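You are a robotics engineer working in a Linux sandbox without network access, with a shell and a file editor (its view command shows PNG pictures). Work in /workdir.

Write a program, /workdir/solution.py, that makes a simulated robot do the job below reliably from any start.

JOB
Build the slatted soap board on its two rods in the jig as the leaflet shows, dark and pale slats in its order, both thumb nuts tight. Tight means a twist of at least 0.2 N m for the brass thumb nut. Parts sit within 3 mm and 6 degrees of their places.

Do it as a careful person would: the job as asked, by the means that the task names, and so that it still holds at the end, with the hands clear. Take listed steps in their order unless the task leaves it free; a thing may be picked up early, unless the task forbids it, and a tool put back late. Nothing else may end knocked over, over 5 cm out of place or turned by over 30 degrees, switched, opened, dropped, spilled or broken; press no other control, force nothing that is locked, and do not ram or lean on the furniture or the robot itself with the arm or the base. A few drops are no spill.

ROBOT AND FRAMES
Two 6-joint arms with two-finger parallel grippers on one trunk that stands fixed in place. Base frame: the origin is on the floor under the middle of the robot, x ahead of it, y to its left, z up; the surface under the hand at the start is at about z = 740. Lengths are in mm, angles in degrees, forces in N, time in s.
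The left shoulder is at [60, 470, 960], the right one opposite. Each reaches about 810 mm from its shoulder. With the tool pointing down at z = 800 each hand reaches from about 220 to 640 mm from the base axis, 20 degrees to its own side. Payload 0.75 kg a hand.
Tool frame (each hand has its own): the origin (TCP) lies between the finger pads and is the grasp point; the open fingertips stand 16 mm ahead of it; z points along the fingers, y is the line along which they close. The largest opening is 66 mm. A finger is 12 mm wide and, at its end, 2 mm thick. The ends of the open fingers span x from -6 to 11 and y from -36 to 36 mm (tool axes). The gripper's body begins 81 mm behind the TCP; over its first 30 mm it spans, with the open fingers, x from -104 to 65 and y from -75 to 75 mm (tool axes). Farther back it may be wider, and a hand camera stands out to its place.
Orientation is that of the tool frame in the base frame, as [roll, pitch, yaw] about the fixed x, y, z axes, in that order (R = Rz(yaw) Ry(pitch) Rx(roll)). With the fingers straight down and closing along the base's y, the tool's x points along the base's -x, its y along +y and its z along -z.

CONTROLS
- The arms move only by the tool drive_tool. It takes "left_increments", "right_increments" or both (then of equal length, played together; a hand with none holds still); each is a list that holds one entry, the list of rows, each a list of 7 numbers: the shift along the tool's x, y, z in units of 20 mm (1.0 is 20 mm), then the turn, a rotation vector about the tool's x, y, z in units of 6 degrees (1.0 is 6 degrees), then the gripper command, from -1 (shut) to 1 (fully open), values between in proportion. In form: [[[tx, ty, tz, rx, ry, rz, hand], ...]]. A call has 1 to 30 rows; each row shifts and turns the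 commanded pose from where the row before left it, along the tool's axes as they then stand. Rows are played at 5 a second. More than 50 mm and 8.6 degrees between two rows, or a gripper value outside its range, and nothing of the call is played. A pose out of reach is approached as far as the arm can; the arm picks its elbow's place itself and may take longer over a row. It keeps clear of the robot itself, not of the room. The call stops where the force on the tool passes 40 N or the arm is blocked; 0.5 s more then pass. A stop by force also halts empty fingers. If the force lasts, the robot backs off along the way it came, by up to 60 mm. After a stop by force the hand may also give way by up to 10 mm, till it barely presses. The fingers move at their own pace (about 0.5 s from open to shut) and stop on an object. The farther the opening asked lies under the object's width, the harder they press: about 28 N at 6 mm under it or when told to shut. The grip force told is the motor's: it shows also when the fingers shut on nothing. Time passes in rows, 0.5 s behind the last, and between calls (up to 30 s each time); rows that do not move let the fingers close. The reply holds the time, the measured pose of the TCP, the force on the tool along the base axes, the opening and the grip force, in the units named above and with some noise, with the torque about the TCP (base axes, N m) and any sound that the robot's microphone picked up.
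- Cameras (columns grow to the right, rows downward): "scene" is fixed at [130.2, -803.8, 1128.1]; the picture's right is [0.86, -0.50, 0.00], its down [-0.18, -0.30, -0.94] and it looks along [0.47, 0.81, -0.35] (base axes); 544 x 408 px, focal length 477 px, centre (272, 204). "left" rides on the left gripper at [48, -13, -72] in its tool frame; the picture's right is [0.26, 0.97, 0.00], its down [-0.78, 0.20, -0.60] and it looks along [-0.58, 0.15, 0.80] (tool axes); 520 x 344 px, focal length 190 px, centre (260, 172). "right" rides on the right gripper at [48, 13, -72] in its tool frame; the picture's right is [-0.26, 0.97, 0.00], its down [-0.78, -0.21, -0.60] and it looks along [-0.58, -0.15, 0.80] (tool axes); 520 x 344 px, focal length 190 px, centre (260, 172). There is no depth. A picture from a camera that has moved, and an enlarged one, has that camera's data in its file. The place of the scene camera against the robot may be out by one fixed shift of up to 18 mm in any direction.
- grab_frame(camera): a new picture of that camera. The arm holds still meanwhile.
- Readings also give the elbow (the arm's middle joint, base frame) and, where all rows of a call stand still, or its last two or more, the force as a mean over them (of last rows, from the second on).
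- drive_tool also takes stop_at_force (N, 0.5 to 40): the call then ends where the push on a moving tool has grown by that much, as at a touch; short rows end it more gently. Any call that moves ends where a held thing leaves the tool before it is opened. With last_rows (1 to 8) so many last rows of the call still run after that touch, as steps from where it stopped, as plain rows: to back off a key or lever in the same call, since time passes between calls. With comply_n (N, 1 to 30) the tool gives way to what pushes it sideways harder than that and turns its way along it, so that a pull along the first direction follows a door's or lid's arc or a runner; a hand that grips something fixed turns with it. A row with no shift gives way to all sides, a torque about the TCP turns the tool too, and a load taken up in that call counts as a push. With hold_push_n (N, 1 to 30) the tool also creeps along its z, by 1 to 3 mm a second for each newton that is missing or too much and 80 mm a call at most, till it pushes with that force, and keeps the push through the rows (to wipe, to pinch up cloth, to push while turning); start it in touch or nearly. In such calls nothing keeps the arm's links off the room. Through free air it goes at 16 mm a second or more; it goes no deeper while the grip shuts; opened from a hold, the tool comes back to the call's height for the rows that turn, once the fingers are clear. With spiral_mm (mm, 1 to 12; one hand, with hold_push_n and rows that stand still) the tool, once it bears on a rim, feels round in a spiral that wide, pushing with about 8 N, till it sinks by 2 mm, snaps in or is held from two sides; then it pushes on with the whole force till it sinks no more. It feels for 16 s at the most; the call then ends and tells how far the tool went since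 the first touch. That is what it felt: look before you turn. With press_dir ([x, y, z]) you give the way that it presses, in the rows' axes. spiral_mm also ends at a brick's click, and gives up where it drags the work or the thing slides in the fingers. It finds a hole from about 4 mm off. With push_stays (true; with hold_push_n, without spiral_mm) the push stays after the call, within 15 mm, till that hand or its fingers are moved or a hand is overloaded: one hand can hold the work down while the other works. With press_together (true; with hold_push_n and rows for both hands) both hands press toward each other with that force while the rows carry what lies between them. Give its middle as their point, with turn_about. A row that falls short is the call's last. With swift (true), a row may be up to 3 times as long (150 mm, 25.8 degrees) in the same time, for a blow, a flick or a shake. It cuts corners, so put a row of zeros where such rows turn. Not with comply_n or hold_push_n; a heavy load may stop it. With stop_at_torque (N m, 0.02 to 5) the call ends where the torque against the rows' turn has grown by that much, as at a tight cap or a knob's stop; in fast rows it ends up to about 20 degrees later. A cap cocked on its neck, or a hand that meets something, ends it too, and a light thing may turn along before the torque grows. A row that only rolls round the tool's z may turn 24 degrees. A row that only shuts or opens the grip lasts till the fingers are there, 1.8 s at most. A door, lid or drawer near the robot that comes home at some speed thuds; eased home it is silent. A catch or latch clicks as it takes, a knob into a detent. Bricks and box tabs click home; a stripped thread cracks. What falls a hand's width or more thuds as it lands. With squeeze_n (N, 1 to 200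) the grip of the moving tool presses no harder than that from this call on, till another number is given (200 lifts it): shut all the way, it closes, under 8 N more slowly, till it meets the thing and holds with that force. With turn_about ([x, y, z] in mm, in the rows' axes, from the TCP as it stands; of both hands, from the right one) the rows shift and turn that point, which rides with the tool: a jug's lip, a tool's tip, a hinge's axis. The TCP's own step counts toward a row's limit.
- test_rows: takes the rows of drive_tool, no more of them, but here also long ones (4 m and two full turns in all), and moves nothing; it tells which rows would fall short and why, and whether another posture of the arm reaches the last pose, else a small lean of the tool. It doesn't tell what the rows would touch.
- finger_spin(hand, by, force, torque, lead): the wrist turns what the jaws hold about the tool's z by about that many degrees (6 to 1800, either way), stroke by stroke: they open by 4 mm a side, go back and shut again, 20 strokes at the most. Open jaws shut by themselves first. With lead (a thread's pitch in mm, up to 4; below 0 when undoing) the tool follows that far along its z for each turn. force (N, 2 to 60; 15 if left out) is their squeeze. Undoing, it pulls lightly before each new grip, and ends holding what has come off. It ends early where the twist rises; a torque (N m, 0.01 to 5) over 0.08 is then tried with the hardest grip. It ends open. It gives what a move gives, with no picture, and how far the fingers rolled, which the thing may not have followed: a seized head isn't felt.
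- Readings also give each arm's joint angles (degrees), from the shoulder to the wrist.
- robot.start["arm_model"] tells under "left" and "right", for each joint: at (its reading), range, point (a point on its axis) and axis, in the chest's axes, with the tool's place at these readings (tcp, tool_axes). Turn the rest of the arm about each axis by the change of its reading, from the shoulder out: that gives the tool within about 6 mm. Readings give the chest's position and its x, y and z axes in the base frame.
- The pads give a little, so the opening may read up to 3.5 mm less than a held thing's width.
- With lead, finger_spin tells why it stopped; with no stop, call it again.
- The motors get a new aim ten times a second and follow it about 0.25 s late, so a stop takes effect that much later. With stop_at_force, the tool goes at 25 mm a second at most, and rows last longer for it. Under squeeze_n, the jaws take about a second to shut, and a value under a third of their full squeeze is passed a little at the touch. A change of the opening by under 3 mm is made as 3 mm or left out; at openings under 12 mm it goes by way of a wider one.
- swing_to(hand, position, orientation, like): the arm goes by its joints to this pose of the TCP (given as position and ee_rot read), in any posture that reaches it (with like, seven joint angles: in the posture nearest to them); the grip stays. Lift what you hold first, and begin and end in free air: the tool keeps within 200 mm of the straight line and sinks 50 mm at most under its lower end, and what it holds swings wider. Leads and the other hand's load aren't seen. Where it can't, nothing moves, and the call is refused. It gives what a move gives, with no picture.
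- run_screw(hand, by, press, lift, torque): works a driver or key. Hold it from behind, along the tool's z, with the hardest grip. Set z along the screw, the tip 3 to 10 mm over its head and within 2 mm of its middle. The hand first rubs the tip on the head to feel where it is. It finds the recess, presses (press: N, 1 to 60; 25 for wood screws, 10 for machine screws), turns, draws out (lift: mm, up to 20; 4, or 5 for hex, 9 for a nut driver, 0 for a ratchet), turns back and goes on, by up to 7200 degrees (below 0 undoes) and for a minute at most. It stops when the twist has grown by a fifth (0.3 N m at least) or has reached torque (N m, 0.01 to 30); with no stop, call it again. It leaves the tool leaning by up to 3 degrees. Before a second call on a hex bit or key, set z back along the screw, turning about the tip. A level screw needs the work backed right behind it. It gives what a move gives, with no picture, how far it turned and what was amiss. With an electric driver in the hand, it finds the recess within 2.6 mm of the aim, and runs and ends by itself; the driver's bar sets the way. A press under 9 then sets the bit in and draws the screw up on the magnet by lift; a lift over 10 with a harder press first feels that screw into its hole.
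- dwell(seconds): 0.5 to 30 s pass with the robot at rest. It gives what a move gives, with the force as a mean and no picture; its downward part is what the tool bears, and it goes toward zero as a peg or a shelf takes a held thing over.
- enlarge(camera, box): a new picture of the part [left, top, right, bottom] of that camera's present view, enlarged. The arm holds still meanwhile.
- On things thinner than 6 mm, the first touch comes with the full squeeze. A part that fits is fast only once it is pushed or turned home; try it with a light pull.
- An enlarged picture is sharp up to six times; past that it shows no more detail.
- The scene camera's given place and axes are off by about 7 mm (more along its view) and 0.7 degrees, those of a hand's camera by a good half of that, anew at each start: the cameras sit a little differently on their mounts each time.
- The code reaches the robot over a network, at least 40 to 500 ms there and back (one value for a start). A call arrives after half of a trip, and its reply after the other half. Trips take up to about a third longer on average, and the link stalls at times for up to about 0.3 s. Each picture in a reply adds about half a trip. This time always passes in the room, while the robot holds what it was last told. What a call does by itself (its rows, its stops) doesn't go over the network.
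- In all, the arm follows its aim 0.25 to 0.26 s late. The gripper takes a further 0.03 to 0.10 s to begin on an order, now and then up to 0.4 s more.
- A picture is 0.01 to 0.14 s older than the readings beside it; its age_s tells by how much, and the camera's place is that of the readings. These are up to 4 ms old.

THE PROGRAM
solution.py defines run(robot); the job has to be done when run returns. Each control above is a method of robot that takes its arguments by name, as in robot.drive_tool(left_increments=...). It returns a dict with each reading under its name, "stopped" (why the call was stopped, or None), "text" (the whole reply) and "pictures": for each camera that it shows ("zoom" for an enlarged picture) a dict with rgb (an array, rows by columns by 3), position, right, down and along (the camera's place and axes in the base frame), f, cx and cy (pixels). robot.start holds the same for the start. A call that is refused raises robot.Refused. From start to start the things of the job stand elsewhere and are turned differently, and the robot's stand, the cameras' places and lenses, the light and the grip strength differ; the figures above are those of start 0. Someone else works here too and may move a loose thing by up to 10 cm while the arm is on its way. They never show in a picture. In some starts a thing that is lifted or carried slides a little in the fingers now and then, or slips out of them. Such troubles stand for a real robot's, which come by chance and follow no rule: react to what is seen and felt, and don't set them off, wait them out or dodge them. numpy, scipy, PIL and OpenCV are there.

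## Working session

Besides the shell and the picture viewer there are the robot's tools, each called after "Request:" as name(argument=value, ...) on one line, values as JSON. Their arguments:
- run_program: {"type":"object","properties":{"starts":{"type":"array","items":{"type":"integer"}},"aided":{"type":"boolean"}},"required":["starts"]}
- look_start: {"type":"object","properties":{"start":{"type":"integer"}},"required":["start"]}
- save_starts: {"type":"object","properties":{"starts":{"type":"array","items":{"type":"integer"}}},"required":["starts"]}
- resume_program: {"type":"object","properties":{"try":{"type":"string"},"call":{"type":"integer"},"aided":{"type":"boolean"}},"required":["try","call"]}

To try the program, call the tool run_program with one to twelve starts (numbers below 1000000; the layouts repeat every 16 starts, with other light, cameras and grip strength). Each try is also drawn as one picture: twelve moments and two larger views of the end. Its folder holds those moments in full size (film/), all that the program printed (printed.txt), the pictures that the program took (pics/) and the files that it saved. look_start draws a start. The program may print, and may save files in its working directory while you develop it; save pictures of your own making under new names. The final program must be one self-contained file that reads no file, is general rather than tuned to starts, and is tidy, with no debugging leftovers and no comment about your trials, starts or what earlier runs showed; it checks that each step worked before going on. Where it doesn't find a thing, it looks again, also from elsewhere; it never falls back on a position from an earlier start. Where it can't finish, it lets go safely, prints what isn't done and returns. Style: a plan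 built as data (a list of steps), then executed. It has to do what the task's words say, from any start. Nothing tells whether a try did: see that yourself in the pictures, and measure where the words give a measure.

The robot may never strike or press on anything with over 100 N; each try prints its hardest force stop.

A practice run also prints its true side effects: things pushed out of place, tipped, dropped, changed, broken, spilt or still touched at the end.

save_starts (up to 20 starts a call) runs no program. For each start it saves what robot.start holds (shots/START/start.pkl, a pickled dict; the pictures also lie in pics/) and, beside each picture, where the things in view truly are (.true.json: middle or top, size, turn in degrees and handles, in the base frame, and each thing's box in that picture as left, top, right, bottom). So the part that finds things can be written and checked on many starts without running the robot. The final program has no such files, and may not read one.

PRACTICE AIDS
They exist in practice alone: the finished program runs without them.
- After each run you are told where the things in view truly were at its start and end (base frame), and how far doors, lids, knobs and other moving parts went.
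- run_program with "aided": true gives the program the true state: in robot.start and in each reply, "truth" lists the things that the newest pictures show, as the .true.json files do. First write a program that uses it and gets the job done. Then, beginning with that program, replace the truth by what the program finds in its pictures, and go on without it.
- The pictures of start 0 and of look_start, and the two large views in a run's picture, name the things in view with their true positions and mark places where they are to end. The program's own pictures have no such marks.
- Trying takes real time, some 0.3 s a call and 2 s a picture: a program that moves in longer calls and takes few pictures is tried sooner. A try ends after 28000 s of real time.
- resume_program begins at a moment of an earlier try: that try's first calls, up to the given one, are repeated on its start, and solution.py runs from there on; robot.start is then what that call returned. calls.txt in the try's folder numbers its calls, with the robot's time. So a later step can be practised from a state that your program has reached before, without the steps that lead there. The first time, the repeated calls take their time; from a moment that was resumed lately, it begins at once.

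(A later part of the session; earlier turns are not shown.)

```bash
cd /workdir; cat src/60_cell* src/70_plans*
```

```text
# ---------------------------------------------------------------------------------------------
# The workplace

SURVEY = {"right": [(-40, -260), (-205, -250), (-190, -30), (5, -20)],
          "left": [(-30, 300), (-200, 310), (-90, 440)]}
SURVEY_HEIGHT, SURVEY_ASIDE = 942.0, [(0, 0), (-20, 30), (-5, -35)]
PARKING = {"right": (-60.0, -400.0, 980.0), "left": (-60.0, 380.0, 980.0)}


class Cell:
    """The robot and all that is known of its workplace."""

    def __init__(self, robot):
        self.robot, self.calibration = robot, Calibration(robot.start)
        self.arms = {hand: Arm(self, hand) for hand in SHOULDER}
        self.loose, self.stack, self.surveys = [], [], 0
        self.threaded = None        # a part that was let go on the rods and is yet to be checked
        self.unsure = False         # whether things may lie otherwise than listed
        self.setbacks = []          # places at which a part could not be taken
        for hand in ("right", "left"):
            self.arms[hand].read(robot.start)
            self.interpret(hand, robot.start["pictures"][hand])

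    def call(self, name, **arguments):
        try:
            reply = getattr(self.robot, name)(**arguments)
        except self.robot.Refused as refusal:
            for arm in self.arms.values():
                arm.command = None
            raise Trouble(f"{name} was refused: {refusal}") from refusal
        if "left_position" in reply:
            self.reply = reply
            for arm in self.arms.values():
                arm.read(reply)
        return reply

    # --- What is where

    def failures(self, part):
        return sum(np.linalg.norm(place - part.centre) < 15 for place in self.setbacks)

    def rod_boxes(self):
        return [upright_box([-ROD_RADIUS, y - ROD_RADIUS, MAT_Z], [ROD_RADIUS, y + ROD_RADIUS, ROD_TOP])
                for y in ROD_Y.values()]

    def jig_boxes(self):
        return [upright_box([-RAIL[0], -RAIL[1], MAT_Z], [*RAIL, JIG_TOP]),
                upright_box([-STOP[0], -STOP[2], MAT_Z], [STOP[0], STOP[2], JIG_TOP]),
                upright_box([-SLAT[1], -SLAT[0], MAT_Z], [SLAT[1], SLAT[0], MAT_Z + 2 * SLAT[2]])]

    def stack_boxes(self, skip=()):
        return [box for part in self.stack if part not in skip for box in part.boxes()]

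    def room_boxes(self):
        """The table, the mat, the leaflet and the robot's own stand."""
        stand, half = upright_box([-300, -700, 0], [STAND_FRONT, 700, STAND_TOP])
        return [upright_box([TABLE_FRONT, -900, 680], [700, 900, TABLE_Z]),
                upright_box([*MAT_LOW, 700], [*MAT_HIGH, MAT_Z]),
                (pose([LEAFLET_FRONT, 0, TABLE_Z], spin(1, 12)) @ pose([60, 10, 160]),
                 np.array([60.0, 250.0, 160.0])),
                (inverse(self.calibration.jig()) @ stand, half)]

    def arm_boxes(self, arm):
        """Boxes about an arm's hand, forearm and load."""
        tool, opening = arm.tool(), arm.opening / 2 + 22
        points = carry(inverse(self.calibration.jig()), linkage(arm.hand, arm.q)[0])
        along = unit(points[3] - points[2])
        across = unit(np.cross(along, Z))
        boxes = [(pose(points[2:4].mean(0), np.column_stack([along, across, np.cross(along, across)])),
                  np.array([FOREARM / 2 + 30, 38, 38]))]
        for low, high in (([-28, -opening, -78], [29, opening, 16]), ([-25, -77, -104], [70, 77, -72]),
                          ([-116, -30, -200], [35, 30, -95])):
            frame, half = upright_box(low, high)
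            boxes.append((tool @ frame, half))
        return boxes + (arm.load.boxes() if arm.load else [])

    def obstacles(self, arm, skip=(), alone=False):
        """All that an arm can hit; alone leaves out the other arm, which can make way."""
        loose = [(frame, half + [1.5, 1.5, 0]) for part in self.loose if part not in skip
                 for frame, half in part.boxes()]
        other = [(frame, half + 12) for frame, half in self.arm_boxes(self.arms[OTHER[arm.hand]])]
        return (self.room_boxes() + self.jig_boxes() + self.rod_boxes() + self.stack_boxes(skip)
                + loose + ([] if alone else other))

    def clearance(self, arm, q, opening, boxes, load=False):
        """Least distance of the arm in each posture, with or without its load, from the boxes."""
        tools, spheres = arm.tool(q), hand_spheres(arm.hand, opening)
        if load and arm.load:
            held = part_spheres(arm.load)
            spheres = np.vstack([spheres, np.column_stack([carry(arm.grip, held[:, :3]), held[:, 3]])])
        joints = carry(inverse(self.calibration.jig()), linkage(arm.hand, q)[0])
        forearm = np.linspace(joints[:, 2], joints[:, 3], 8, axis=1)
        return distances(np.hstack([carry(tools, spheres[:, :3]), forearm]),
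                         np.r_[spheres[:, 3], np.full(8, 38.0)], boxes)

    # --- Looking

    def landmarks(self, eye):
        slats = [MAT_Z] + [part.centre[2] - SLAT[2] for part in self.stack if part.kind == "slat"]
        low = np.array([-SLAT[1], -SLAT[0], MAT_Z])
        base = box_outline(low, -low * [1, 1, 0] + (MAT_Z + 2 * SLAT[2]) * Z, eye, WOOD, NOT_WOOD,
                           (0, 1), 3, 4, False)
        return [(mat_edges(eye), np.inf), (jig_edges(eye), 16.0)] + [(base, 20.0)] * (len(slats) == 1)

    def cover_up(self, picture):
        """Mask of what may stand before the landmarks."""
        arm = self.arms[picture.hand]
        boxes = self.arm_boxes(self.arms[OTHER[arm.hand]]) + self.rod_boxes()
        mask = boxes_outline(picture, boxes, 2)
        for part in self.loose + self.stack + [arm.load] * bool(arm.load):
            mask |= part.outline(picture, 3)
        return mask

    def interpret(self, hand, data):
        arm, picture = self.arms[hand], Picture(data, hand, self.calibration.gains[hand])
        self.calibration.absorb(picture, arm.q, arm.opening, self.landmarks, self.cover_up)
        arm.q = picture.q
        arm.carry_load()
        picture.hidden |= boxes_outline(picture, self.arm_boxes(self.arms[OTHER[hand]])[:4])
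        picture.blockers = self.jig_boxes() + self.rod_boxes() + [
            box for part in self.stack if part.kind == "slat" for box in part.boxes()]
        return picture

    def view(self, hand):
        """A stand-in for the picture that a hand's camera would take now."""
        picture = Picture(self.robot.start["pictures"][hand])
        picture.camera = self.arms[hand].tool() @ self.calibration.mount(hand)
        return picture

    def look(self, hand, at=None, zoom=3.0):
        """A picture from a hand's camera, enlarged about a point if one is given."""
        if at is None:
            return self.interpret(hand, self.call("grab_frame", camera=hand)["pictures"][hand])
        whole = self.view(hand)
        size = np.round(whole.size / zoom)
        corner = np.clip(np.round(whole.project(at) - size / 2), 0, whole.size - size)
        box = [int(value) for value in (*corner, *(corner + size))]
        return self.interpret(hand, self.call("enlarge", camera=hand, box=box)["pictures"]["zoom"])

    def gaze(self, hand, points, whole=True, tip=None):
        """Pictures of a hand's camera: the whole view and enlarged ones of those points that it shows.

        If the last of them shows the tip of the given rod, that sharpens the calibration.
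        """
        pictures, view = [self.look(hand)] if whole else [], self.view(hand)
        for point in points:
            if view.local(point)[2] > 30 and view.shows(view.project(point), 12):
                zoom = np.clip(np.linalg.norm(view.local(point)) / 38, 3.0, 6.0)
                pictures.append(self.look(hand, point, zoom))
        if tip is not None and len(pictures) > whole:
            seen = find_tip(pictures[-1], tip)
            if seen is not None and np.linalg.norm(seen - tip) < 2.5:
                self.calibration.pin(pictures[-1], seen, tip)
                self.arms[hand].carry_load()
        for picture in pictures:
            picture.camera = pictures[-1].camera
        return pictures

    # --- Getting about

    def choose(self, arm, tools, cost, opening, boxes, air, load=False):
        """The cheapest row of tool poses that the arm can follow with enough air.

        Returns its index and its first posture, or None.
        """
        q = np.concatenate([arm.joints(tools, way * np.ones(6)) for way in (1, -1)])
        cost = np.tile(cost, 2) + effort(q) + np.nan_to_num(np.abs(q[:, 0] - arm.q).max(-1)) / 150
        order = np.argsort(cost)[:min(np.isfinite(cost).sum(), 800)]
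        for first in range(0, len(order), 20):
            batch = order[first:first + 20]
            gaps = self.clearance(arm, q[batch].reshape(-1, 6), opening, boxes, load)
            clear = batch[np.all(gaps.reshape(len(batch), -1) > air, axis=1)]
            if len(clear):
                return clear[0] % len(tools), q[clear[0], 0]
        return None

    def travel(self, arm, goal, opening=None, lead=(), pace=44.0):
        """Takes the arm to a posture, after the lead, over all that stands in the way."""
        if not np.isfinite(goal).all():
            raise Trouble(f"the {arm.hand} arm does not reach that far")
        start = lead[-1] if len(lead) else arm.q
        boxes, wide = self.obstacles(arm), max(arm.opening, opening or 0)
        paths = [np.vstack([up, arch(up[-1], down[-1], lift), down[::-1]])
                 for up in arm.climbs(start) for down in arm.climbs(goal)
                 for lift in (0, 5, 10, 16, 24, 34, 45)]
        paths.sort(key=lambda path: arm.lengths(path)[-1])
        ends, best = self.clearance(arm, np.array([start, goal]), wide, boxes, True), (-np.inf, None)
        for path in map(kept_bent, chain(paths, detours(start, goal))):
            along = arm.lengths(path)
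            needed = np.minimum(np.minimum(ends[0] - 1 + along / 4, ends[1] - 1 + (along[-1] - along) / 4), 14)
            spare = min(np.min(self.clearance(arm, path, wide, boxes, True) - needed), outreach(path).min() - 90)
            best = max(best, (spare, path), key=lambda option: option[0])
            if spare >= 0:
                break
        if best[0] < -8:
            raise Trouble(f"no free way for the {arm.hand} arm")
        for side, leg in groupby(np.vstack([*lead, best[1]]), lambda q: np.sign(q[4])):
            leg = np.array(list(leg))
            if side and side * arm.q[4] < BENT / 3:
                arm.swing(leg[0])
            if side:
                arm.go(leg, pace, opening=opening)

    def hover(self, arm, point, heading, opening=None):
        """Puts the fingertips at about a point, with the camera looking down."""
        options = np.array([(heading + aside, tilt, rise) for aside in range(-75, 76, 15)
                            for tilt in (20, 28, 36, 44) for rise in (0, 30)])
        tools = pose(point + options[:, 2:] * Z, leaning(options[:, 0], options[:, 1])) @ pose(-PINCH)
        cost = ((options[:, 0] - heading) / 40) ** 2 + ((options[:, 1] - 36) / 14) ** 2 + options[:, 2] / 30
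        best = self.choose(arm, tools[:, None], cost, OPEN, self.obstacles(arm), 12.0, True)
        if best is None:
            raise Trouble(f"the {arm.hand} arm cannot hover there")
        self.travel(arm, best[1], opening)

    def park(self, hand):
        if self.arms[hand].tool()[1, 3] / PARKING[hand][1] < 0.8:
            self.hover(self.arms[hand], np.array(PARKING[hand]), 0)

    def make_way(self, arm, tools):
        """Parks the other arm if it is near any of the tool poses that this one is to take."""
        other = self.arms[OTHER[arm.hand]]
        side = np.sign(PARKING[other.hand][1])
        if side * other.tool()[1, 3] < max(side * tool[1, 3] for tool in tools) + 220:
            self.park(other.hand)

    def survey(self):
        """Looks over the mat, each time from slightly other places, and lists the loose parts anew."""
        aside, pictures = SURVEY_ASIDE[self.surveys % len(SURVEY_ASIDE)], []
        self.surveys += 1
        for hand in ("left", "right"):
            self.park(OTHER[hand])
            for place in SURVEY[hand]:
                self.hover(self.arms[hand], np.r_[np.add(place, aside), SURVEY_HEIGHT], 0, OPEN)
                pictures.append(self.look(hand))
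        self.loose = find_parts(pictures, self.jig_boxes() + self.rod_boxes() + self.stack_boxes())
        self.unsure = False


# ---------------------------------------------------------------------------------------------
# Planning how a part is taken and where it goes

HOVER, ENTRY = 30.0, 7.0        # heights over a lying part and over the tip of a rod
FINGER_GAP = {"spacer": 1.3, "nut": 3.5, "slat": 2.0, "handle": 21.0}   # over the part's underside


def symmetries(kind, step=15, flips=True):
    """Turns that leave a part looking the same."""
    turns = spin(2, np.arange(0, 360, step if kind in ROUND else 180))
    if kind == "spacer" and flips:
        turns = np.concatenate([turns, spin(0, 180) @ turns])
    return pose(rotation=turns)


def grasp_styles(kind, cramped=False):
    """Poses of the tool in a part's frame, and how much each of them is disliked."""
    if kind in ROUND:
        tilt, rise, out = combinations(range(-78, 79, 4), *([(2.5, 4), (0, 2)] if cramped else [(0, 2.5), [0]]))
        along = 4.4 * np.sin(np.radians(tilt)) + out * np.sign(tilt)
        cost = np.minimum(((tilt - 38) / 14) ** 2, 1.5 + np.abs(np.abs(tilt) - 38) / 15) + rise + out / 3
    elif kind == "slat":
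        tilt, along = combinations(range(-56, 57, 4), (-116, -108, -100, -50, 0))
        rise, cost = 0.0, ((tilt - 36) / 25) ** 2 + np.abs(along + 108) / 25
    else:
        tilt, along = combinations(range(-56, 57, 4), (-18, 0, 18))
        rise, cost = 0.0, ((tilt - 32) / 25) ** 2 + np.abs(along - np.sign(tilt) * 6) / 40
    height = UNDERSIDE[kind] + FINGER_GAP[kind] + rise + 4.75 * np.abs(np.sin(np.radians(tilt)))
    return pose(np.column_stack([along, 0 * along, height]), leaning(0, tilt)) @ pose(-PINCH), cost


def drawn_back(tool, distance=HOVER):
    """Tool poses raised as steeply as they can be without going along the line of the grip."""
    across = tool[..., :3, 1]
    return shifted(tool, distance * unit(Z - across[..., 2:] * across))


def stroke_courses(seat, strokes):
    """Rows of a nut's poses along one stroke, clockwise from above; long strokes cost less."""
    heading, stroke = combinations(range(0, 360, 10), strokes)
    turns = spin(2, heading[:, None] + stroke[:, None] * np.linspace(0.5, -0.5, 7))
    return seat @ pose(rotation=turns), 240 / stroke - 240 / max(strokes)


def threading_courses(kind, seat):
    """Rows of a part's poses from over the rods to where it is let go; low ones cost less."""
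    entry = ROD_TOP + ENTRY - seat[2, 3] - UNDERSIDE[kind]
    if kind == "nut":
        return stroke_courses(shifted(seat, (entry - ENTRY) * Z), (45, 30))
    turned = seat @ symmetries(kind, 10, flips=False)
    drops = [drop for drop in (2, 15, 30, 45, 60) if drop < max(entry - 30, 3)]
    return (np.concatenate([pose(np.linspace(entry, drop, 3)[:, None] * Z) @ turned[:, None]
                            for drop in drops]), np.repeat(drops, len(turned)) / 20)


def resting_courses(kind, spot):
    """Rows of poses that put a part down on the mat; a round one or a slat may lean, for it falls flat."""
    if kind in ROUND:
        heading, lean = combinations(range(0, 360, 15), range(-40, 41, 10))
    else:
        heading, lean = combinations((0, 180), (0, -42, 42) if kind == "slat" else [0])
    rise = (HALF_WIDTH[kind] * np.abs(np.sin(np.radians(lean)))
            + UNDERSIDE[kind] * (1 - np.cos(np.radians(lean))) + 2)
    low = shifted(spot @ pose(rotation=spin(2, heading) @ spin(int(kind in ROUND), lean)), rise[:, None] * Z)
    return np.stack([shifted(low, HOVER * Z), low], 1), (lean / 25) ** 2


@dataclass
class Move:
    """How an arm takes a part, and the poses through which it leads the part at the end."""
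    arm: Arm
    part: Part
    taken: np.ndarray               # the part's frame, turned by one of its symmetries
    style: np.ndarray               # the tool in that frame
    opening: float
    approach: np.ndarray            # the arm's posture over the part
    course: np.ndarray
    arrival: np.ndarray             # the arm's posture at the start of the course
    cost: float

    @property
    def handy(self):
        """Whether the hand's camera looks down on a round part, as it does on the others."""
        return self.part.kind not in ROUND or 0.33 < self.style[0, 2] < 0.83


def rough_effort(arm, tools):
    """Effort of rows of tool poses with the better of the wrist's two bends, uncalibrated."""
    tools = arm.calibration.jig() @ tools
    return np.minimum(*(effort(backward(arm.hand, tools, way * np.ones(6), True)) for way in (1, -1)))


def hand_gaps(hand, tools, opening, boxes):
    """Least distance from the boxes of the bare hand in each pose."""
    spheres = hand_spheres(hand, opening)
    return distances(carry(tools, spheres[:, :3]), spheres[:, 3], boxes)


def grasps(cell, arm, part, cramped):
    """Feasible grasps of a part, each as its turned frame, the tool in that, a cost and an opening."""
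    styles, style_costs = grasp_styles(part.kind, cramped)
    if part.edgewise:
        styles = np.concatenate([pose(rotation=spin(0, roll)) @ shifted(styles, 7 * Z) for roll in (-90, 90)])
        style_costs = np.tile(style_costs, 2)
    frames = part.frame @ symmetries(part.kind, 5 if cramped else 15)
    tools = frames[:, None] @ styles
    tools = np.stack([tools, drawn_back(tools), drawn_back(tools, 90)], 2)
    costs = rough_effort(arm, tools[:, :, [1, 0, 2]]) + style_costs + 2 * np.abs(tools[:, :, 0, 2, 1])
    k, j = np.nonzero(np.isfinite(costs) & (tools[:, :, 0, 2, 2] < 0))
    boxes, found = cell.obstacles(arm, [part], alone=True), []
    for air, beside, above in [(8, -0.5, 0)] if cramped else [(14, 0.5, 12), (8, 0.5, 4)]:
        clear, least = np.arange(len(k)), np.full(len(k), 4.0)
        for stage, needed in enumerate((beside, above, above)):
            gaps = hand_gaps(arm.hand, tools[k[clear], j[clear], stage], part.width + air, boxes)
            least[clear] = np.minimum(least[clear], gaps)
            clear = clear[gaps > needed]
        extra = (14 - air) / 6 + (4 - least) * (air < 14)
        found += [(frames[k[n]], styles[j[n]], costs[k[n], j[n]] + extra[n], part.width + air) for n in clear]
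        k, j = np.delete(k, clear), np.delete(j, clear)
    return found


def grasp_options(cell, part):
    """The grasps of each arm; for a round part that is shut in, finer and tighter ones."""
    options = {arm: grasps(cell, arm, part, False) for arm in cell.arms.values()}
    if part.kind in ROUND and sum(map(len, options.values())) < 20:
        options = {arm: found + grasps(cell, arm, part, True) for arm, found in options.items()}
    return options


def plan_move(cell, arm, part, options, courses, course_costs):
    """The best way for an arm to take a part and lead it along one of the courses, or None."""
    boxes, ends, best = cell.obstacles(arm, [part], alone=True), {}, None
    styles = {style.tobytes(): style for _, style, *_ in options}
    leaving = {key: rough_effort(arm, courses @ style) + course_costs for key, style in styles.items()}
    for frame, style, cost, opening in sorted(
            options, key=lambda option: option[2] + leaving[option[1].tobytes()].min()):
        key, tool = style.tobytes(), frame @ style
        if not cost + leaving[key].min() < (best.cost - 0.3 if best else np.inf):
            break
        if key not in ends:
            ends[key] = cell.choose(arm, courses @ style, course_costs, part.width + 8, boxes, 1.5)
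        if ends[key] and (best is None or cost + leaving[key][ends[key][0]] < best.cost):
            start = cell.choose(arm, np.array([[drawn_back(tool), tool]]), [0.0], opening, boxes, -0.6)
            if start:
                course, arrival = ends[key]
                best = Move(arm, part, frame, style, opening, start[1], courses[course], arrival,
                            cost + leaving[key][course])
    return best


def best_move(cell, part, options, courses):
    """The better of the two arms' ways to lead a part along one of the courses, or None."""
    moves = [plan_move(cell, arm, part, options[arm], *courses) for arm in options]
    return min(filter(None, moves), key=lambda move: move.cost, default=None)


def plan_threading(cell, part, seat):
    """A way to take a part straight to its seat, or None."""
    if part.edgewise:
        return None
    return best_move(cell, part, grasp_options(cell, part), threading_courses(part.kind, seat))


def plan_strokes(cell, nut, seat):
    """The arm, the grasp and the longest stroke for turning a nut that is on its rod."""
    courses, costs = stroke_courses(seat, (130, 110, 95, 80, 70, 60, 50, 40, 30))
    styles, style_costs = grasp_styles("nut")
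    usable = (style_costs < 2.2) & (styles[:, 0, 2] > 0)
    styles, costs = styles[usable], (costs[:, None] + style_costs[usable] / 2).ravel()
    tools = (courses[:, None] @ styles[:, None]).reshape(-1, 7, 4, 4)
    tools = np.concatenate([drawn_back(tools[:, :1]), tools], 1)
    moves, opening = [], nut.width + 13
    for arm in cell.arms.values():
        best = cell.choose(arm, tools, costs, opening, cell.obstacles(arm, [nut], alone=True), 1.0)
        if best:
            course, style = courses[best[0] // len(styles)], styles[best[0] % len(styles)]
            moves.append(Move(arm, nut, course[0], style, opening, best[1], course, best[1], costs[best[0]]))
    if not moves:
        raise Trouble("no arm can turn the nut")
    return min(moves, key=lambda move: move.cost)


def pressing_tools(y, top, heading, tilt):
    """Poses in which shut fingertips touch the end of a slat from above."""
    height = top + 4.75 * np.abs(np.sin(np.radians(tilt)))
    points = np.stack(np.broadcast_arrays(0.0, np.sign(y) * (HOLE_AT + 19), height), -1)
    return pose(points, leaning(heading - 90 * np.sign(y), tilt)) @ pose(-PINCH)


def plan_pressing(cell, arm, seat_top):
    """How an arm can push its end of a slat down the rods.

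    Returns its first posture, its tool's pose on the seated slat and how far it stays short of that.
    """
    heading, tilt, short = combinations(range(-90, 91, 15), range(12, 61, 8), range(0, 61, 15))
    seated = pressing_tools(ROD_Y[arm.hand], seat_top, heading, tilt)
    rises = np.linspace(ROD_TOP + 35 - seat_top, short, 4, axis=1)
    cost = (heading / 50) ** 2 + ((tilt - 36) / 14) ** 2 + short / 10
    best = cell.choose(arm, pose(rises[..., None] * Z) @ seated[:, None], cost, 0.0,
                       cell.obstacles(arm, alone=True), 1.0)
    if best is None:
        raise Trouble(f"the {arm.hand} arm cannot press the slat down")
    return best[1], seated[best[0]], short[best[0]]


def free_spots(cell, part):
    """The part as it would lie at free places of the mat, the nearest to the robot's middle first."""
    headings = (0,) if part.kind in ROUND else range(0, 180, 30)
    x, y, heading = combinations(range(-160, 100, 25), range(-320, 390, 25), headings)
    frames = pose(np.column_stack([x, y, 0 * x + MAT_Z - UNDERSIDE[part.kind]]), spin(2, heading))
    spheres = part_spheres(part)
    points = carry(frames, spheres[:, :3])
    boxes = cell.jig_boxes() + [box for other in cell.loose if other is not part for box in other.boxes()]
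    free = ((distances(points, spheres[:, 3], boxes) > 24)
            & np.all((points[..., :2] > MAT_LOW + 20) & (points[..., :2] < MAT_HIGH - 20), (1, 2)))
    middle = carry(inverse(cell.calibration.jig()), [380.0, 0.0, MAT_Z])
    spots = []
    for frame in sorted(frames[free], key=lambda frame: np.linalg.norm((frame[:3, 3] - middle) * [2, 1, 0])):
        if all(np.linalg.norm(frame - spot.frame, axis=0) @ [80, 0, 0, 1] > 55 for spot in spots):
            spots.append(Part(part.kind, frame, part.shade))
    return spots


def plan_shift(cell, part, seat, stack=None):
    """A way to lay a part down where it is handy for its seat, or None.

    stack is what will be on the rods by the time that it is needed.
    """
    later = copy(cell)
    later.stack, later.loose = stack or cell.stack, [other for other in cell.loose if other is not part]
    options = grasp_options(cell, part)
    for spot in free_spots(cell, part)[:8]:
        move = best_move(cell, part, options, resting_courses(part.kind, spot.frame))
        onward = move and plan_threading(later, spot, seat)
        if onward and onward.handy:
            return move
    return None


def plan_laying(cell, arm):
    """A way to lay down what an arm holds, or None."""
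    boxes = cell.obstacles(arm, alone=True)
    for spot in free_spots(cell, arm.load):
        courses, costs = resting_courses(spot.kind, spot.frame)
        best = cell.choose(arm, courses @ inverse(arm.grip), costs, spot.width + 8, boxes, 0.0)
        if best:
            return Move(arm, arm.load, arm.load.frame, inverse(arm.grip), arm.opening, arm.q,
                        courses[best[0]], best[1], 0.0)
    return None
```

```bash
cd /workdir; cat src/80_skills*
```

```text
# ---------------------------------------------------------------------------------------------
# Taking, threading and letting go

SUNK = {"spacer": 3.5, "nut": -0.7, "slat": 3.5, "handle": 4.5}     # under the tip, for a hole that is on
TOO_HIGH = {"spacer": 7.0, "nut": 3.0, "slat": 4.0, "handle": 4.5}  # over its seat, as seen along the rod
CAUGHT = 1.2                    # how far under the tip a nut's thread takes
TAPS = ((0, 0), (0, 0), (0, 1.3), (0, -1.3), (1.3, 0), (-1.3, 0))
TIGHT, FIRM = 0.2, 0.1          # N m: the twist that the job asks for, and one that is more than friction
BEARING = 1.0                   # by which the hand bears down on a nut
GRIP_PLAY = {"spacer": (2.0, 0.5, 1.5, 1.0, 5.0, 0.1), "nut": (2.0, 0.5, 1.5, 1.0, 2.0, 0.1),
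             "slat": (3.0, 0.8, 2.0, 0.7, 2.5, 0.8), "handle": (3.0, 0.8, 2.0, 3.0, 3.0, 1.2)}


class Missing(Trouble):
    """A part is not where it was."""


class Reconsider(Trouble):
    """A step has to be planned anew, but nothing has got lost."""


def tip_under(hole):
    return np.array([0.0, np.sign(hole[1]) * HOLE_AT, ROD_TOP])


def grips(arm, part):
    """Whether the fingers stand as wide as a part."""
    return -4.5 < arm.opening - part.width < 2.0


def holds(arm):
    return arm.load is not None and grips(arm, arm.load)


def check_hold(arm):
    if not holds(arm):
        raise Missing(f"the {arm.load.kind} is not between the fingers")


def measure_grip(arm, pictures):
    """Finds how the load lies in the fingers."""
    part = arm.load
    check_hold(arm)
    lever = np.eye(6)
    lever[:3, 3:] = np.radians(np.cross(np.eye(3), -carry(inverse(arm.grip), PINCH))).T
    cover = lever @ np.diag(np.square(GRIP_PLAY[part.kind])) @ lever.T
    frame, share = fit_part(part, pictures, cover, tries=4)
    if share < 0.6:
        frame, share = fit_part(part, pictures, 6 * cover, tries=12)
    if share < 0.38:
        raise Trouble(f"the {part.kind} in the hand cannot be made out")
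    part.frame, arm.grip = frame, inverse(arm.tool()) @ frame


def take(cell, move):
    """Looks closely at a part and grips it."""
    arm, part = move.arm, move.part
    cell.make_way(arm, [move.taken @ move.style, move.course[0] @ move.style])
    cell.travel(arm, move.approach, move.opening)
    marks = [part.centre] if part.kind in ROUND else carry(part.frame, [[-HOLE_AT, 0, 5], [HOLE_AT, 0, 5]])
    cell.setbacks.append(part.centre.copy())
    pictures, first_look = cell.gaze(arm.hand, marks), not part.inspected
    part.inspected = True
    if settle_part(part, pictures, 2.5) < 0.5:
        raise Missing(f"the {part.kind} is not where it was")
    frames = part.frame @ symmetries(part.kind, 2)
    taken = frames[np.linalg.norm((frames - move.taken)[:, :3, :3], axis=(1, 2)).argmin()]
    tool = taken @ move.style
    if (angle_between(taken[:3, 2], move.taken[:3, 2]) > 10 or cell.clearance(
            arm, arm.joints(tool[None], arm.q), move.opening, cell.obstacles(arm, [part])).min() < -2.5):
        if first_look:
            cell.setbacks.pop()
        raise Reconsider(f"the {part.kind} lies otherwise")
    if np.linalg.norm((drawn_back(tool) - arm.tool())[:3, 3]) > 6:
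        arm.go(arm.line(drawn_back(tool, 20)))
    arm.settle(tool, PINCH, 1.3, tries=3)
    arm.set_jaws(0.0)
    cell.loose.remove(part)
    middle = carry(inverse(arm.tool()), carry(tool, PINCH))
    arm.load, arm.grip = part, shifted(inverse(arm.tool()) @ taken, -middle[1] * Y)
    check_hold(arm)
    cell.setbacks.pop()


def draw_back(*arms):
    follow({arm: arm.slide(arm.tool()[:3, 2] * -42 + 8 * Z) for arm in arms}, 25.0, free=False)


def let_go(arm, *helpers):
    """Opens the fingers and draws them back, together with a helping hand."""
    arm.set_jaws(min(arm.opening + 11, OPEN))
    arm.load = None
    draw_back(arm, *helpers)


def shift(cell, move):
    """Lays the held part down on the mat."""
    arm, part = move.arm, move.part
    cell.make_way(arm, [move.course[0] @ move.style])
    cell.travel(arm, arm.joints(move.course[0] @ inverse(arm.grip), move.arrival), lead=arm.slide(35 * Z))
    measure_grip(arm, cell.gaze(arm.hand, [carry(arm.tool(), PINCH)]))
    arm.put(move.course[-1], free=False)
    let_go(arm)
    cell.loose.append(part)
    if settle_part(part, cell.gaze(arm.hand, [part.centre]), 4.0) < 0.5:
        raise Missing(f"the {part.kind} did not stay where it was laid")


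def spot_from_above(cell, hand, hole):
    """Brings a hand's camera over the rod that belongs to a hole."""
    tip = tip_under(hole)
    cell.hover(cell.arms[hand], tip * [1, 1.25, 1] + 65 * Z, -90 * np.sign(tip[1]), OPEN)


def staging_posture(cell, move):
    """A posture that holds the load just beside the tips of the rods."""
    arm, part, entry = move.arm, move.part, move.course[0]
    side, gap = np.sign(cell.calibration.mount(arm.hand)[1, 3] * move.style[1, 1]), part.width / 2 + 12
    asides = ([[-gap - 1, 0, 2], [0, -side * gap, 2], [0, side * gap, 2], [gap, 0, 2]] if part.kind in ROUND else
              [[along, way * side * (gap - 1), 4] for way in (-1, 1) for along in (-12, -30)])
    rise = max(0.0, ROD_TOP + ENTRY - carry(entry, part.own_holes())[0, 2])
    for aside in asides + [[0, 0, 8]]:
        q = arm.joints(shifted(entry @ pose(aside), rise * Z) @ inverse(arm.grip), move.arrival)
        if joint_rooms(q).min() > -2:
            return q
    raise Trouble(f"the {arm.hand} arm does not reach the rods")


def line_up(cell, move):
    """Holds the load where the cameras see both it and the rods; returns which hand sees which hole."""
    arm, part = move.arm, move.part
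    if part.kind not in ROUND:
        cell.park(OTHER[arm.hand])
    cell.travel(arm, staging_posture(cell, move), lead=arm.slide(35 * Z))
    check_hold(arm)
    holes = part.holes()
    first = int(np.argmin(holes @ arm.tool()[:3, 2]))
    watchers = [(arm.hand, first)]
    if part.kind not in ROUND:
        spot_from_above(cell, OTHER[arm.hand], holes[1 - first])
        watchers.append((OTHER[arm.hand], 1 - first))
    pictures = []
    for hand, hole in watchers:
        tip = tip_under(holes[hole])
        pictures += cell.gaze(hand, [0.6 * (holes[hole] + HEIGHT[part.kind] * Z) + 0.4 * tip], tip=tip)
    measure_grip(arm, pictures)
    return watchers


def watch(cell, arm, watchers):
    """Measures the grip anew, from close views of the holes."""
    tops = arm.load.holes() + HEIGHT[arm.load.kind] * Z
    measure_grip(arm, [picture for hand, hole in watchers for picture in cell.gaze(
        hand, [tops[hole]], whole=hand == arm.hand and arm.load.kind == "handle")])


def with_holes_at(part, entry, heights):
    """The pose of a part in line with the rods, with its holes so high over their tips."""
    holes = part.own_holes()
    slope = np.degrees(np.arcsin((heights[0] - heights[-1]) / (2 * HOLE_AT)))
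    frame = entry @ pose(rotation=spin(1, slope))
    return shifted(frame, carry(entry, holes.mean(0)) * [1, 1, 0] + (ROD_TOP + np.mean(heights)) * Z
                   - carry(frame, holes.mean(0)))


def is_on(part, hole):
    """Whether a hole of the load has gone over the tip of its rod."""
    holes = part.holes()
    miss, higher = holes[hole] - tip_under(holes[hole]), holes[hole, 2] - holes[:, 2].min()
    play = 1.8 if part.kind == "nut" else 4.0
    return miss[2] < -SUNK[part.kind] and np.hypot(miss[0], miss[1]) < play and higher < 4.5


def enter(cell, move, watchers, hole, over, under):
    """Sets one hole of the load over its rod's tip and lowers it, until it goes on."""
    arm, part, entry = move.arm, move.part, move.course[0]
    alone = hole == watchers[0][1]
    for aside in TAPS:
        aside = entry[:3, :2] @ aside * (part.kind != "nut")
        high, low = (shifted(with_holes_at(part, entry, heights), aside) for heights in (over, under))
        arm.settle(high @ inverse(arm.grip), carry(arm.grip, part.own_holes()[hole]), 1.0, free=alone)
        arm.put(low, 8.0, free=False)
        watch(cell, arm, watchers)
        if is_on(part, hole):
            return
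        rise = ROD_TOP + over[hole] - part.holes()[hole, 2]
        arm.put(shifted(part.frame, rise * Z) if alone else high, free=False)
    raise Trouble(f"the {part.kind} does not go on the rod")


def sighted(cell, part, hands, cover):
    """The pose of a part on the rods, and the share that fits, as the hands see it; one hand a hole."""
    tops = part.holes() + HEIGHT[part.kind] * Z
    pictures = [picture for hand, hole in hands for picture in cell.gaze(hand, [tops[hole]])]
    return fit_part(part, pictures, cover, tries=3 if cover.max() < 5 else 12)


def rests_at(cell, part, hands):
    """Whether the cameras of the hands show a part in its place."""
    frame, share = sighted(cell, part, hands, np.diag([1.5, 1.5, 2.0, 2.0, 1.0, 0.5]) ** 2)
    miss = carry(frame, part.own_holes()) - part.holes()
    return share > 0.55 and np.all((miss > [-3, -3, -6]) & (miss < [3, 3, TOO_HIGH[part.kind]]))


def look_down_on(cell, part):
    """Brings a camera over each hole of a part on the rods; returns which hand sees which hole."""
    watchers = [("left" if hole[1] > 0 else "right", k) for k, hole in enumerate(part.holes())]
    if part.kind in ROUND:
        cell.park(OTHER[watchers[0][0]])
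    for hand, hole in watchers:
        spot_from_above(cell, hand, part.holes()[hole])
    return watchers


def work_ends(cell, slat, stations):
    """Leads the shut fingertips of both hands over the ends of a slat on the rods, in step.

    A station tells how far out from their pressing points they are, how far both are to the left,
    and their height, which is kept to what the arms reach.
    """
    top, goals, shortest = slat.centre[2] + SLAT[2], {}, 0.0
    for arm in cell.arms.values():
        posture, goals[arm], short = plan_pressing(cell, arm, top)
        cell.travel(arm, posture, 0.0)
        shortest = max(shortest, short)
    with suppress(Trouble):
        for out, left, height in stations:
            follow({arm: arm.line(shifted(goal, [0, out * np.sign(ROD_Y[arm.hand]) + left,
                                                 max(height - top, shortest - 4)]))
                    for arm, goal in goals.items()}, 12.0, free=False)
    draw_back(*goals)


def press_home(cell, slat):
    """Rubs along a slat that may hang on the tips and presses down one that may stick aslant."""
    rubs = [(0, left, ROD_TOP - 3) for left in (0, -7, 7, 0)]
    work_ends(cell, slat, rubs + [(0, 0, slat.centre[2])])


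def nudge_free(cell, slat):
    """Nudges a slat that hangs on the tips from one end and from the other."""
    nudges = [(28, left, ROD_TOP - 9) for left in (0, -12, 12, 0)]
    work_ends(cell, slat, [(28, 0, ROD_TOP + 12)] + nudges)


def confirm_seat(cell, watchers=()):
    """Looks whether the part that was let go on the rods has its place.

    A slat is helped to it; a handle that lies beside a rod is listed to be taken again.
    """
    part = cell.threaded
    seated = (watchers and rests_at(cell, part, watchers)) or rests_at(cell, part, look_down_on(cell, part))
    for remedy in (press_home, nudge_free, press_home) if part.kind == "slat" else ():
        if not seated:
            remedy(cell, part)
            seated = rests_at(cell, part, look_down_on(cell, part))
    cell.threaded = None
    if not seated and part.kind == "handle":
        part.frame, share = sighted(cell, part, look_down_on(cell, part), np.diag([2, 6, 4, 4, 2, 3.5]) ** 2)
        if share > 0.55:
            cell.loose.append(part)
            raise Reconsider("the handle lies beside its place")
    if not seated:
        raise Missing(f"the {part.kind} has not come to its place")
    cell.stack.append(part)


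def lead_down(cell, move, seat):
    """Leads a slat down the rods with the other hand on its far end, which keeps it from jamming."""
    arm, slat, helper = move.arm, move.part, cell.arms[OTHER[move.arm.hand]]
    posture, seated, short = plan_pressing(cell, helper, seat[2, 3] + SLAT[2])
    cell.travel(helper, posture, 0.0)
    far = slat.holes()[np.argmax(slat.holes()[:, 1] * ROD_Y[helper.hand])]
    helper.go(helper.line(shifted(seated, (far[2] + SLAT[2] - seat[2, 3]) * Z)), 10.0, free=False)
    left = move.course[-1][2, 3] - seat[2, 3]
    follow({arm: arm.line(shifted(move.course[-1], max(short - left, 0) * Z) @ inverse(arm.grip)),
            helper: helper.line(shifted(seated, (max(short, left) - 1) * Z))}, 14.0, free=False)


def enter_both(cell, move, watchers):
    """Gets a slat or the handle over the tips aslant, one hole after the other."""
    first = watchers[0][1]
    order = 1 - 2 * first
    for _ in range(3):
        enter(cell, move, watchers, first, [4.0, 16.0][::order], [-7.0, 5.0][::order])
        enter(cell, move, watchers, 1 - first, [-7.0, 5.0][::order], [-7.5, -8.5][::order])
        if is_on(move.part, first):
            return
    raise Trouble(f"the {move.part.kind} does not go on both rods")


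def thread(cell, move, seat):
    """Puts the held spacer, slat or handle on the rods, leads it down and lets it go."""
    arm, part = move.arm, move.part
    watchers = line_up(cell, move)
    if part.kind in ROUND:
        enter(cell, move, watchers, 0, [4.0], [-8.0])
    else:
        enter_both(cell, move, watchers)
    with suppress(Trouble):
        if part.kind == "slat":
            lead_down(cell, move, seat)
        else:
            arm.put(move.course[-1], 22.0, free=False)
    cell.threaded = Part(part.kind, pose(seat[:3, 3], move.course[-1][:3, :3]), part.shade)
    let_go(*(cell.arms[hand] for hand, _ in watchers))
    confirm_seat(cell, watchers)


def stroke_angle(move):
    return angle_between(*move.course[[0, -1], :3, 0])


def stroke_path(move, grip, centre):
    """Postures that turn a nut at a place clockwise by one stroke."""
    turns = spin(2, np.linspace(0, -stroke_angle(move), 25)) @ move.course[0, :3, :3]
    path = move.arm.joints(pose(centre - BEARING * Z, turns) @ inverse(grip), move.arrival)
    if joint_rooms(path).min() < -7:
        raise Reconsider(f"the {move.arm.hand} arm cannot make the stroke")
    return path


def twist(move, path, opening, stepwise=False):
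    """Makes a stroke; returns the torque about the rod that the arm tells after its last row, or each."""
    arm, felt = move.arm, {}
    commands = np.array(arm.steer(arm.paced(path[1:], int(stroke_angle(move) / 8 + 1.8)))[0])
    for rows in np.array_split(np.arange(len(commands)), len(commands) if stepwise else 1):
        if arm.play(commands[rows], repeat(opening)):
            break
        reply, lever = arm.cell.reply, (arm.tool()[:3, 3] - move.part.centre) / 1000
        felt[rows[-1]] = (reply[arm.hand + "_wrist_torque"]
                          + np.cross(lever, reply[arm.hand + "_contact_force"]))[2]
    return felt


def stroke(move, opening, stepwise):
    """Opens the fingers, goes back, takes an opening and makes the next stroke about the nut."""
    arm = move.arm
    path = stroke_path(move, inverse(move.style), move.part.centre)
    back = path[np.abs(path - arm.q).max(1).argmin()::-1]
    back = arm.steer([arm.q, *arm.paced(back, arm.row_count(back, 44.0))])[0]
    stopped = arm.play(back[:1] + back + back[-1:] * 2, [move.opening] * (len(back) + 2) + [opening])
    if stopped or not (opening or grips(arm, move.part)):
        raise Reconsider("the nut is not between the fingers")
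    return twist(move, path, opening, stepwise)


def start_nut(cell, move):
    """Sets the held nut on its rod and gives it a first turn."""
    arm, nut = move.arm, move.part
    watchers = line_up(cell, move)
    enter(cell, move, watchers, 0, [4.0], [-4.0])
    caught = shifted(move.course[0], -CAUGHT * Z)
    with suppress(Trouble):
        twist(move, stroke_path(move, arm.grip, caught[:3, 3]), 0.0)
    cell.threaded = Part(nut.kind, caught)
    let_go(arm)
    confirm_seat(cell, watchers)


def run_down(move, seat):
    """Turns a nut, stroke by stroke, until it has stood firm in three of them and taken the full twist.

    A stroke with open fingers tells the share of the torque that is the arm's own friction.
    """
    nut, sink = move.part, PITCH * stroke_angle(move) / 360
    idle, firm = stroke(move, move.opening, stepwise=True), 0
    needed = int((nut.centre[2] - seat[2, 3]) / sink) + 2
    for count in range(needed + 8):
        told = stroke(move, 0.0, stepwise=firm > 0 or count >= needed)
        felt = [told[row] - idle[row] for row in told if row in idle]
        nut.centre[2] = max(nut.centre[2] - sink, seat[2, 3])
        firm = firm + 1 if not felt or np.mean(felt) > FIRM else 0
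        if firm >= 3 and len(felt) > 3 and max(felt) >= TIGHT:
            return max(felt)
    raise Reconsider("the nut does not take the twist")


def turn_tight(cell, move, seat):
    """Turns the nut on a rod down to its seat and tight."""
    arm, nut = move.arm, move.part
    cell.make_way(arm, move.course @ move.style)
    cell.travel(arm, move.approach, move.opening)
    if not rests_at(cell, nut, [(arm.hand, 0)]):
        raise Reconsider("the nut cannot be made out on its rod")
    try:
        arm.go(arm.line(pose(nut.centre, move.taken[:3, :3]) @ move.style))
        torque = run_down(move, seat)
    finally:
        let_go(arm)
    nut.frame = seat.copy()
    if not rests_at(cell, nut, [(arm.hand, 0)]):
        raise Reconsider("the nut has not come down to its place")
    print(f"A thumb nut has taken a twist of about {torque:.2f} N m.")
```

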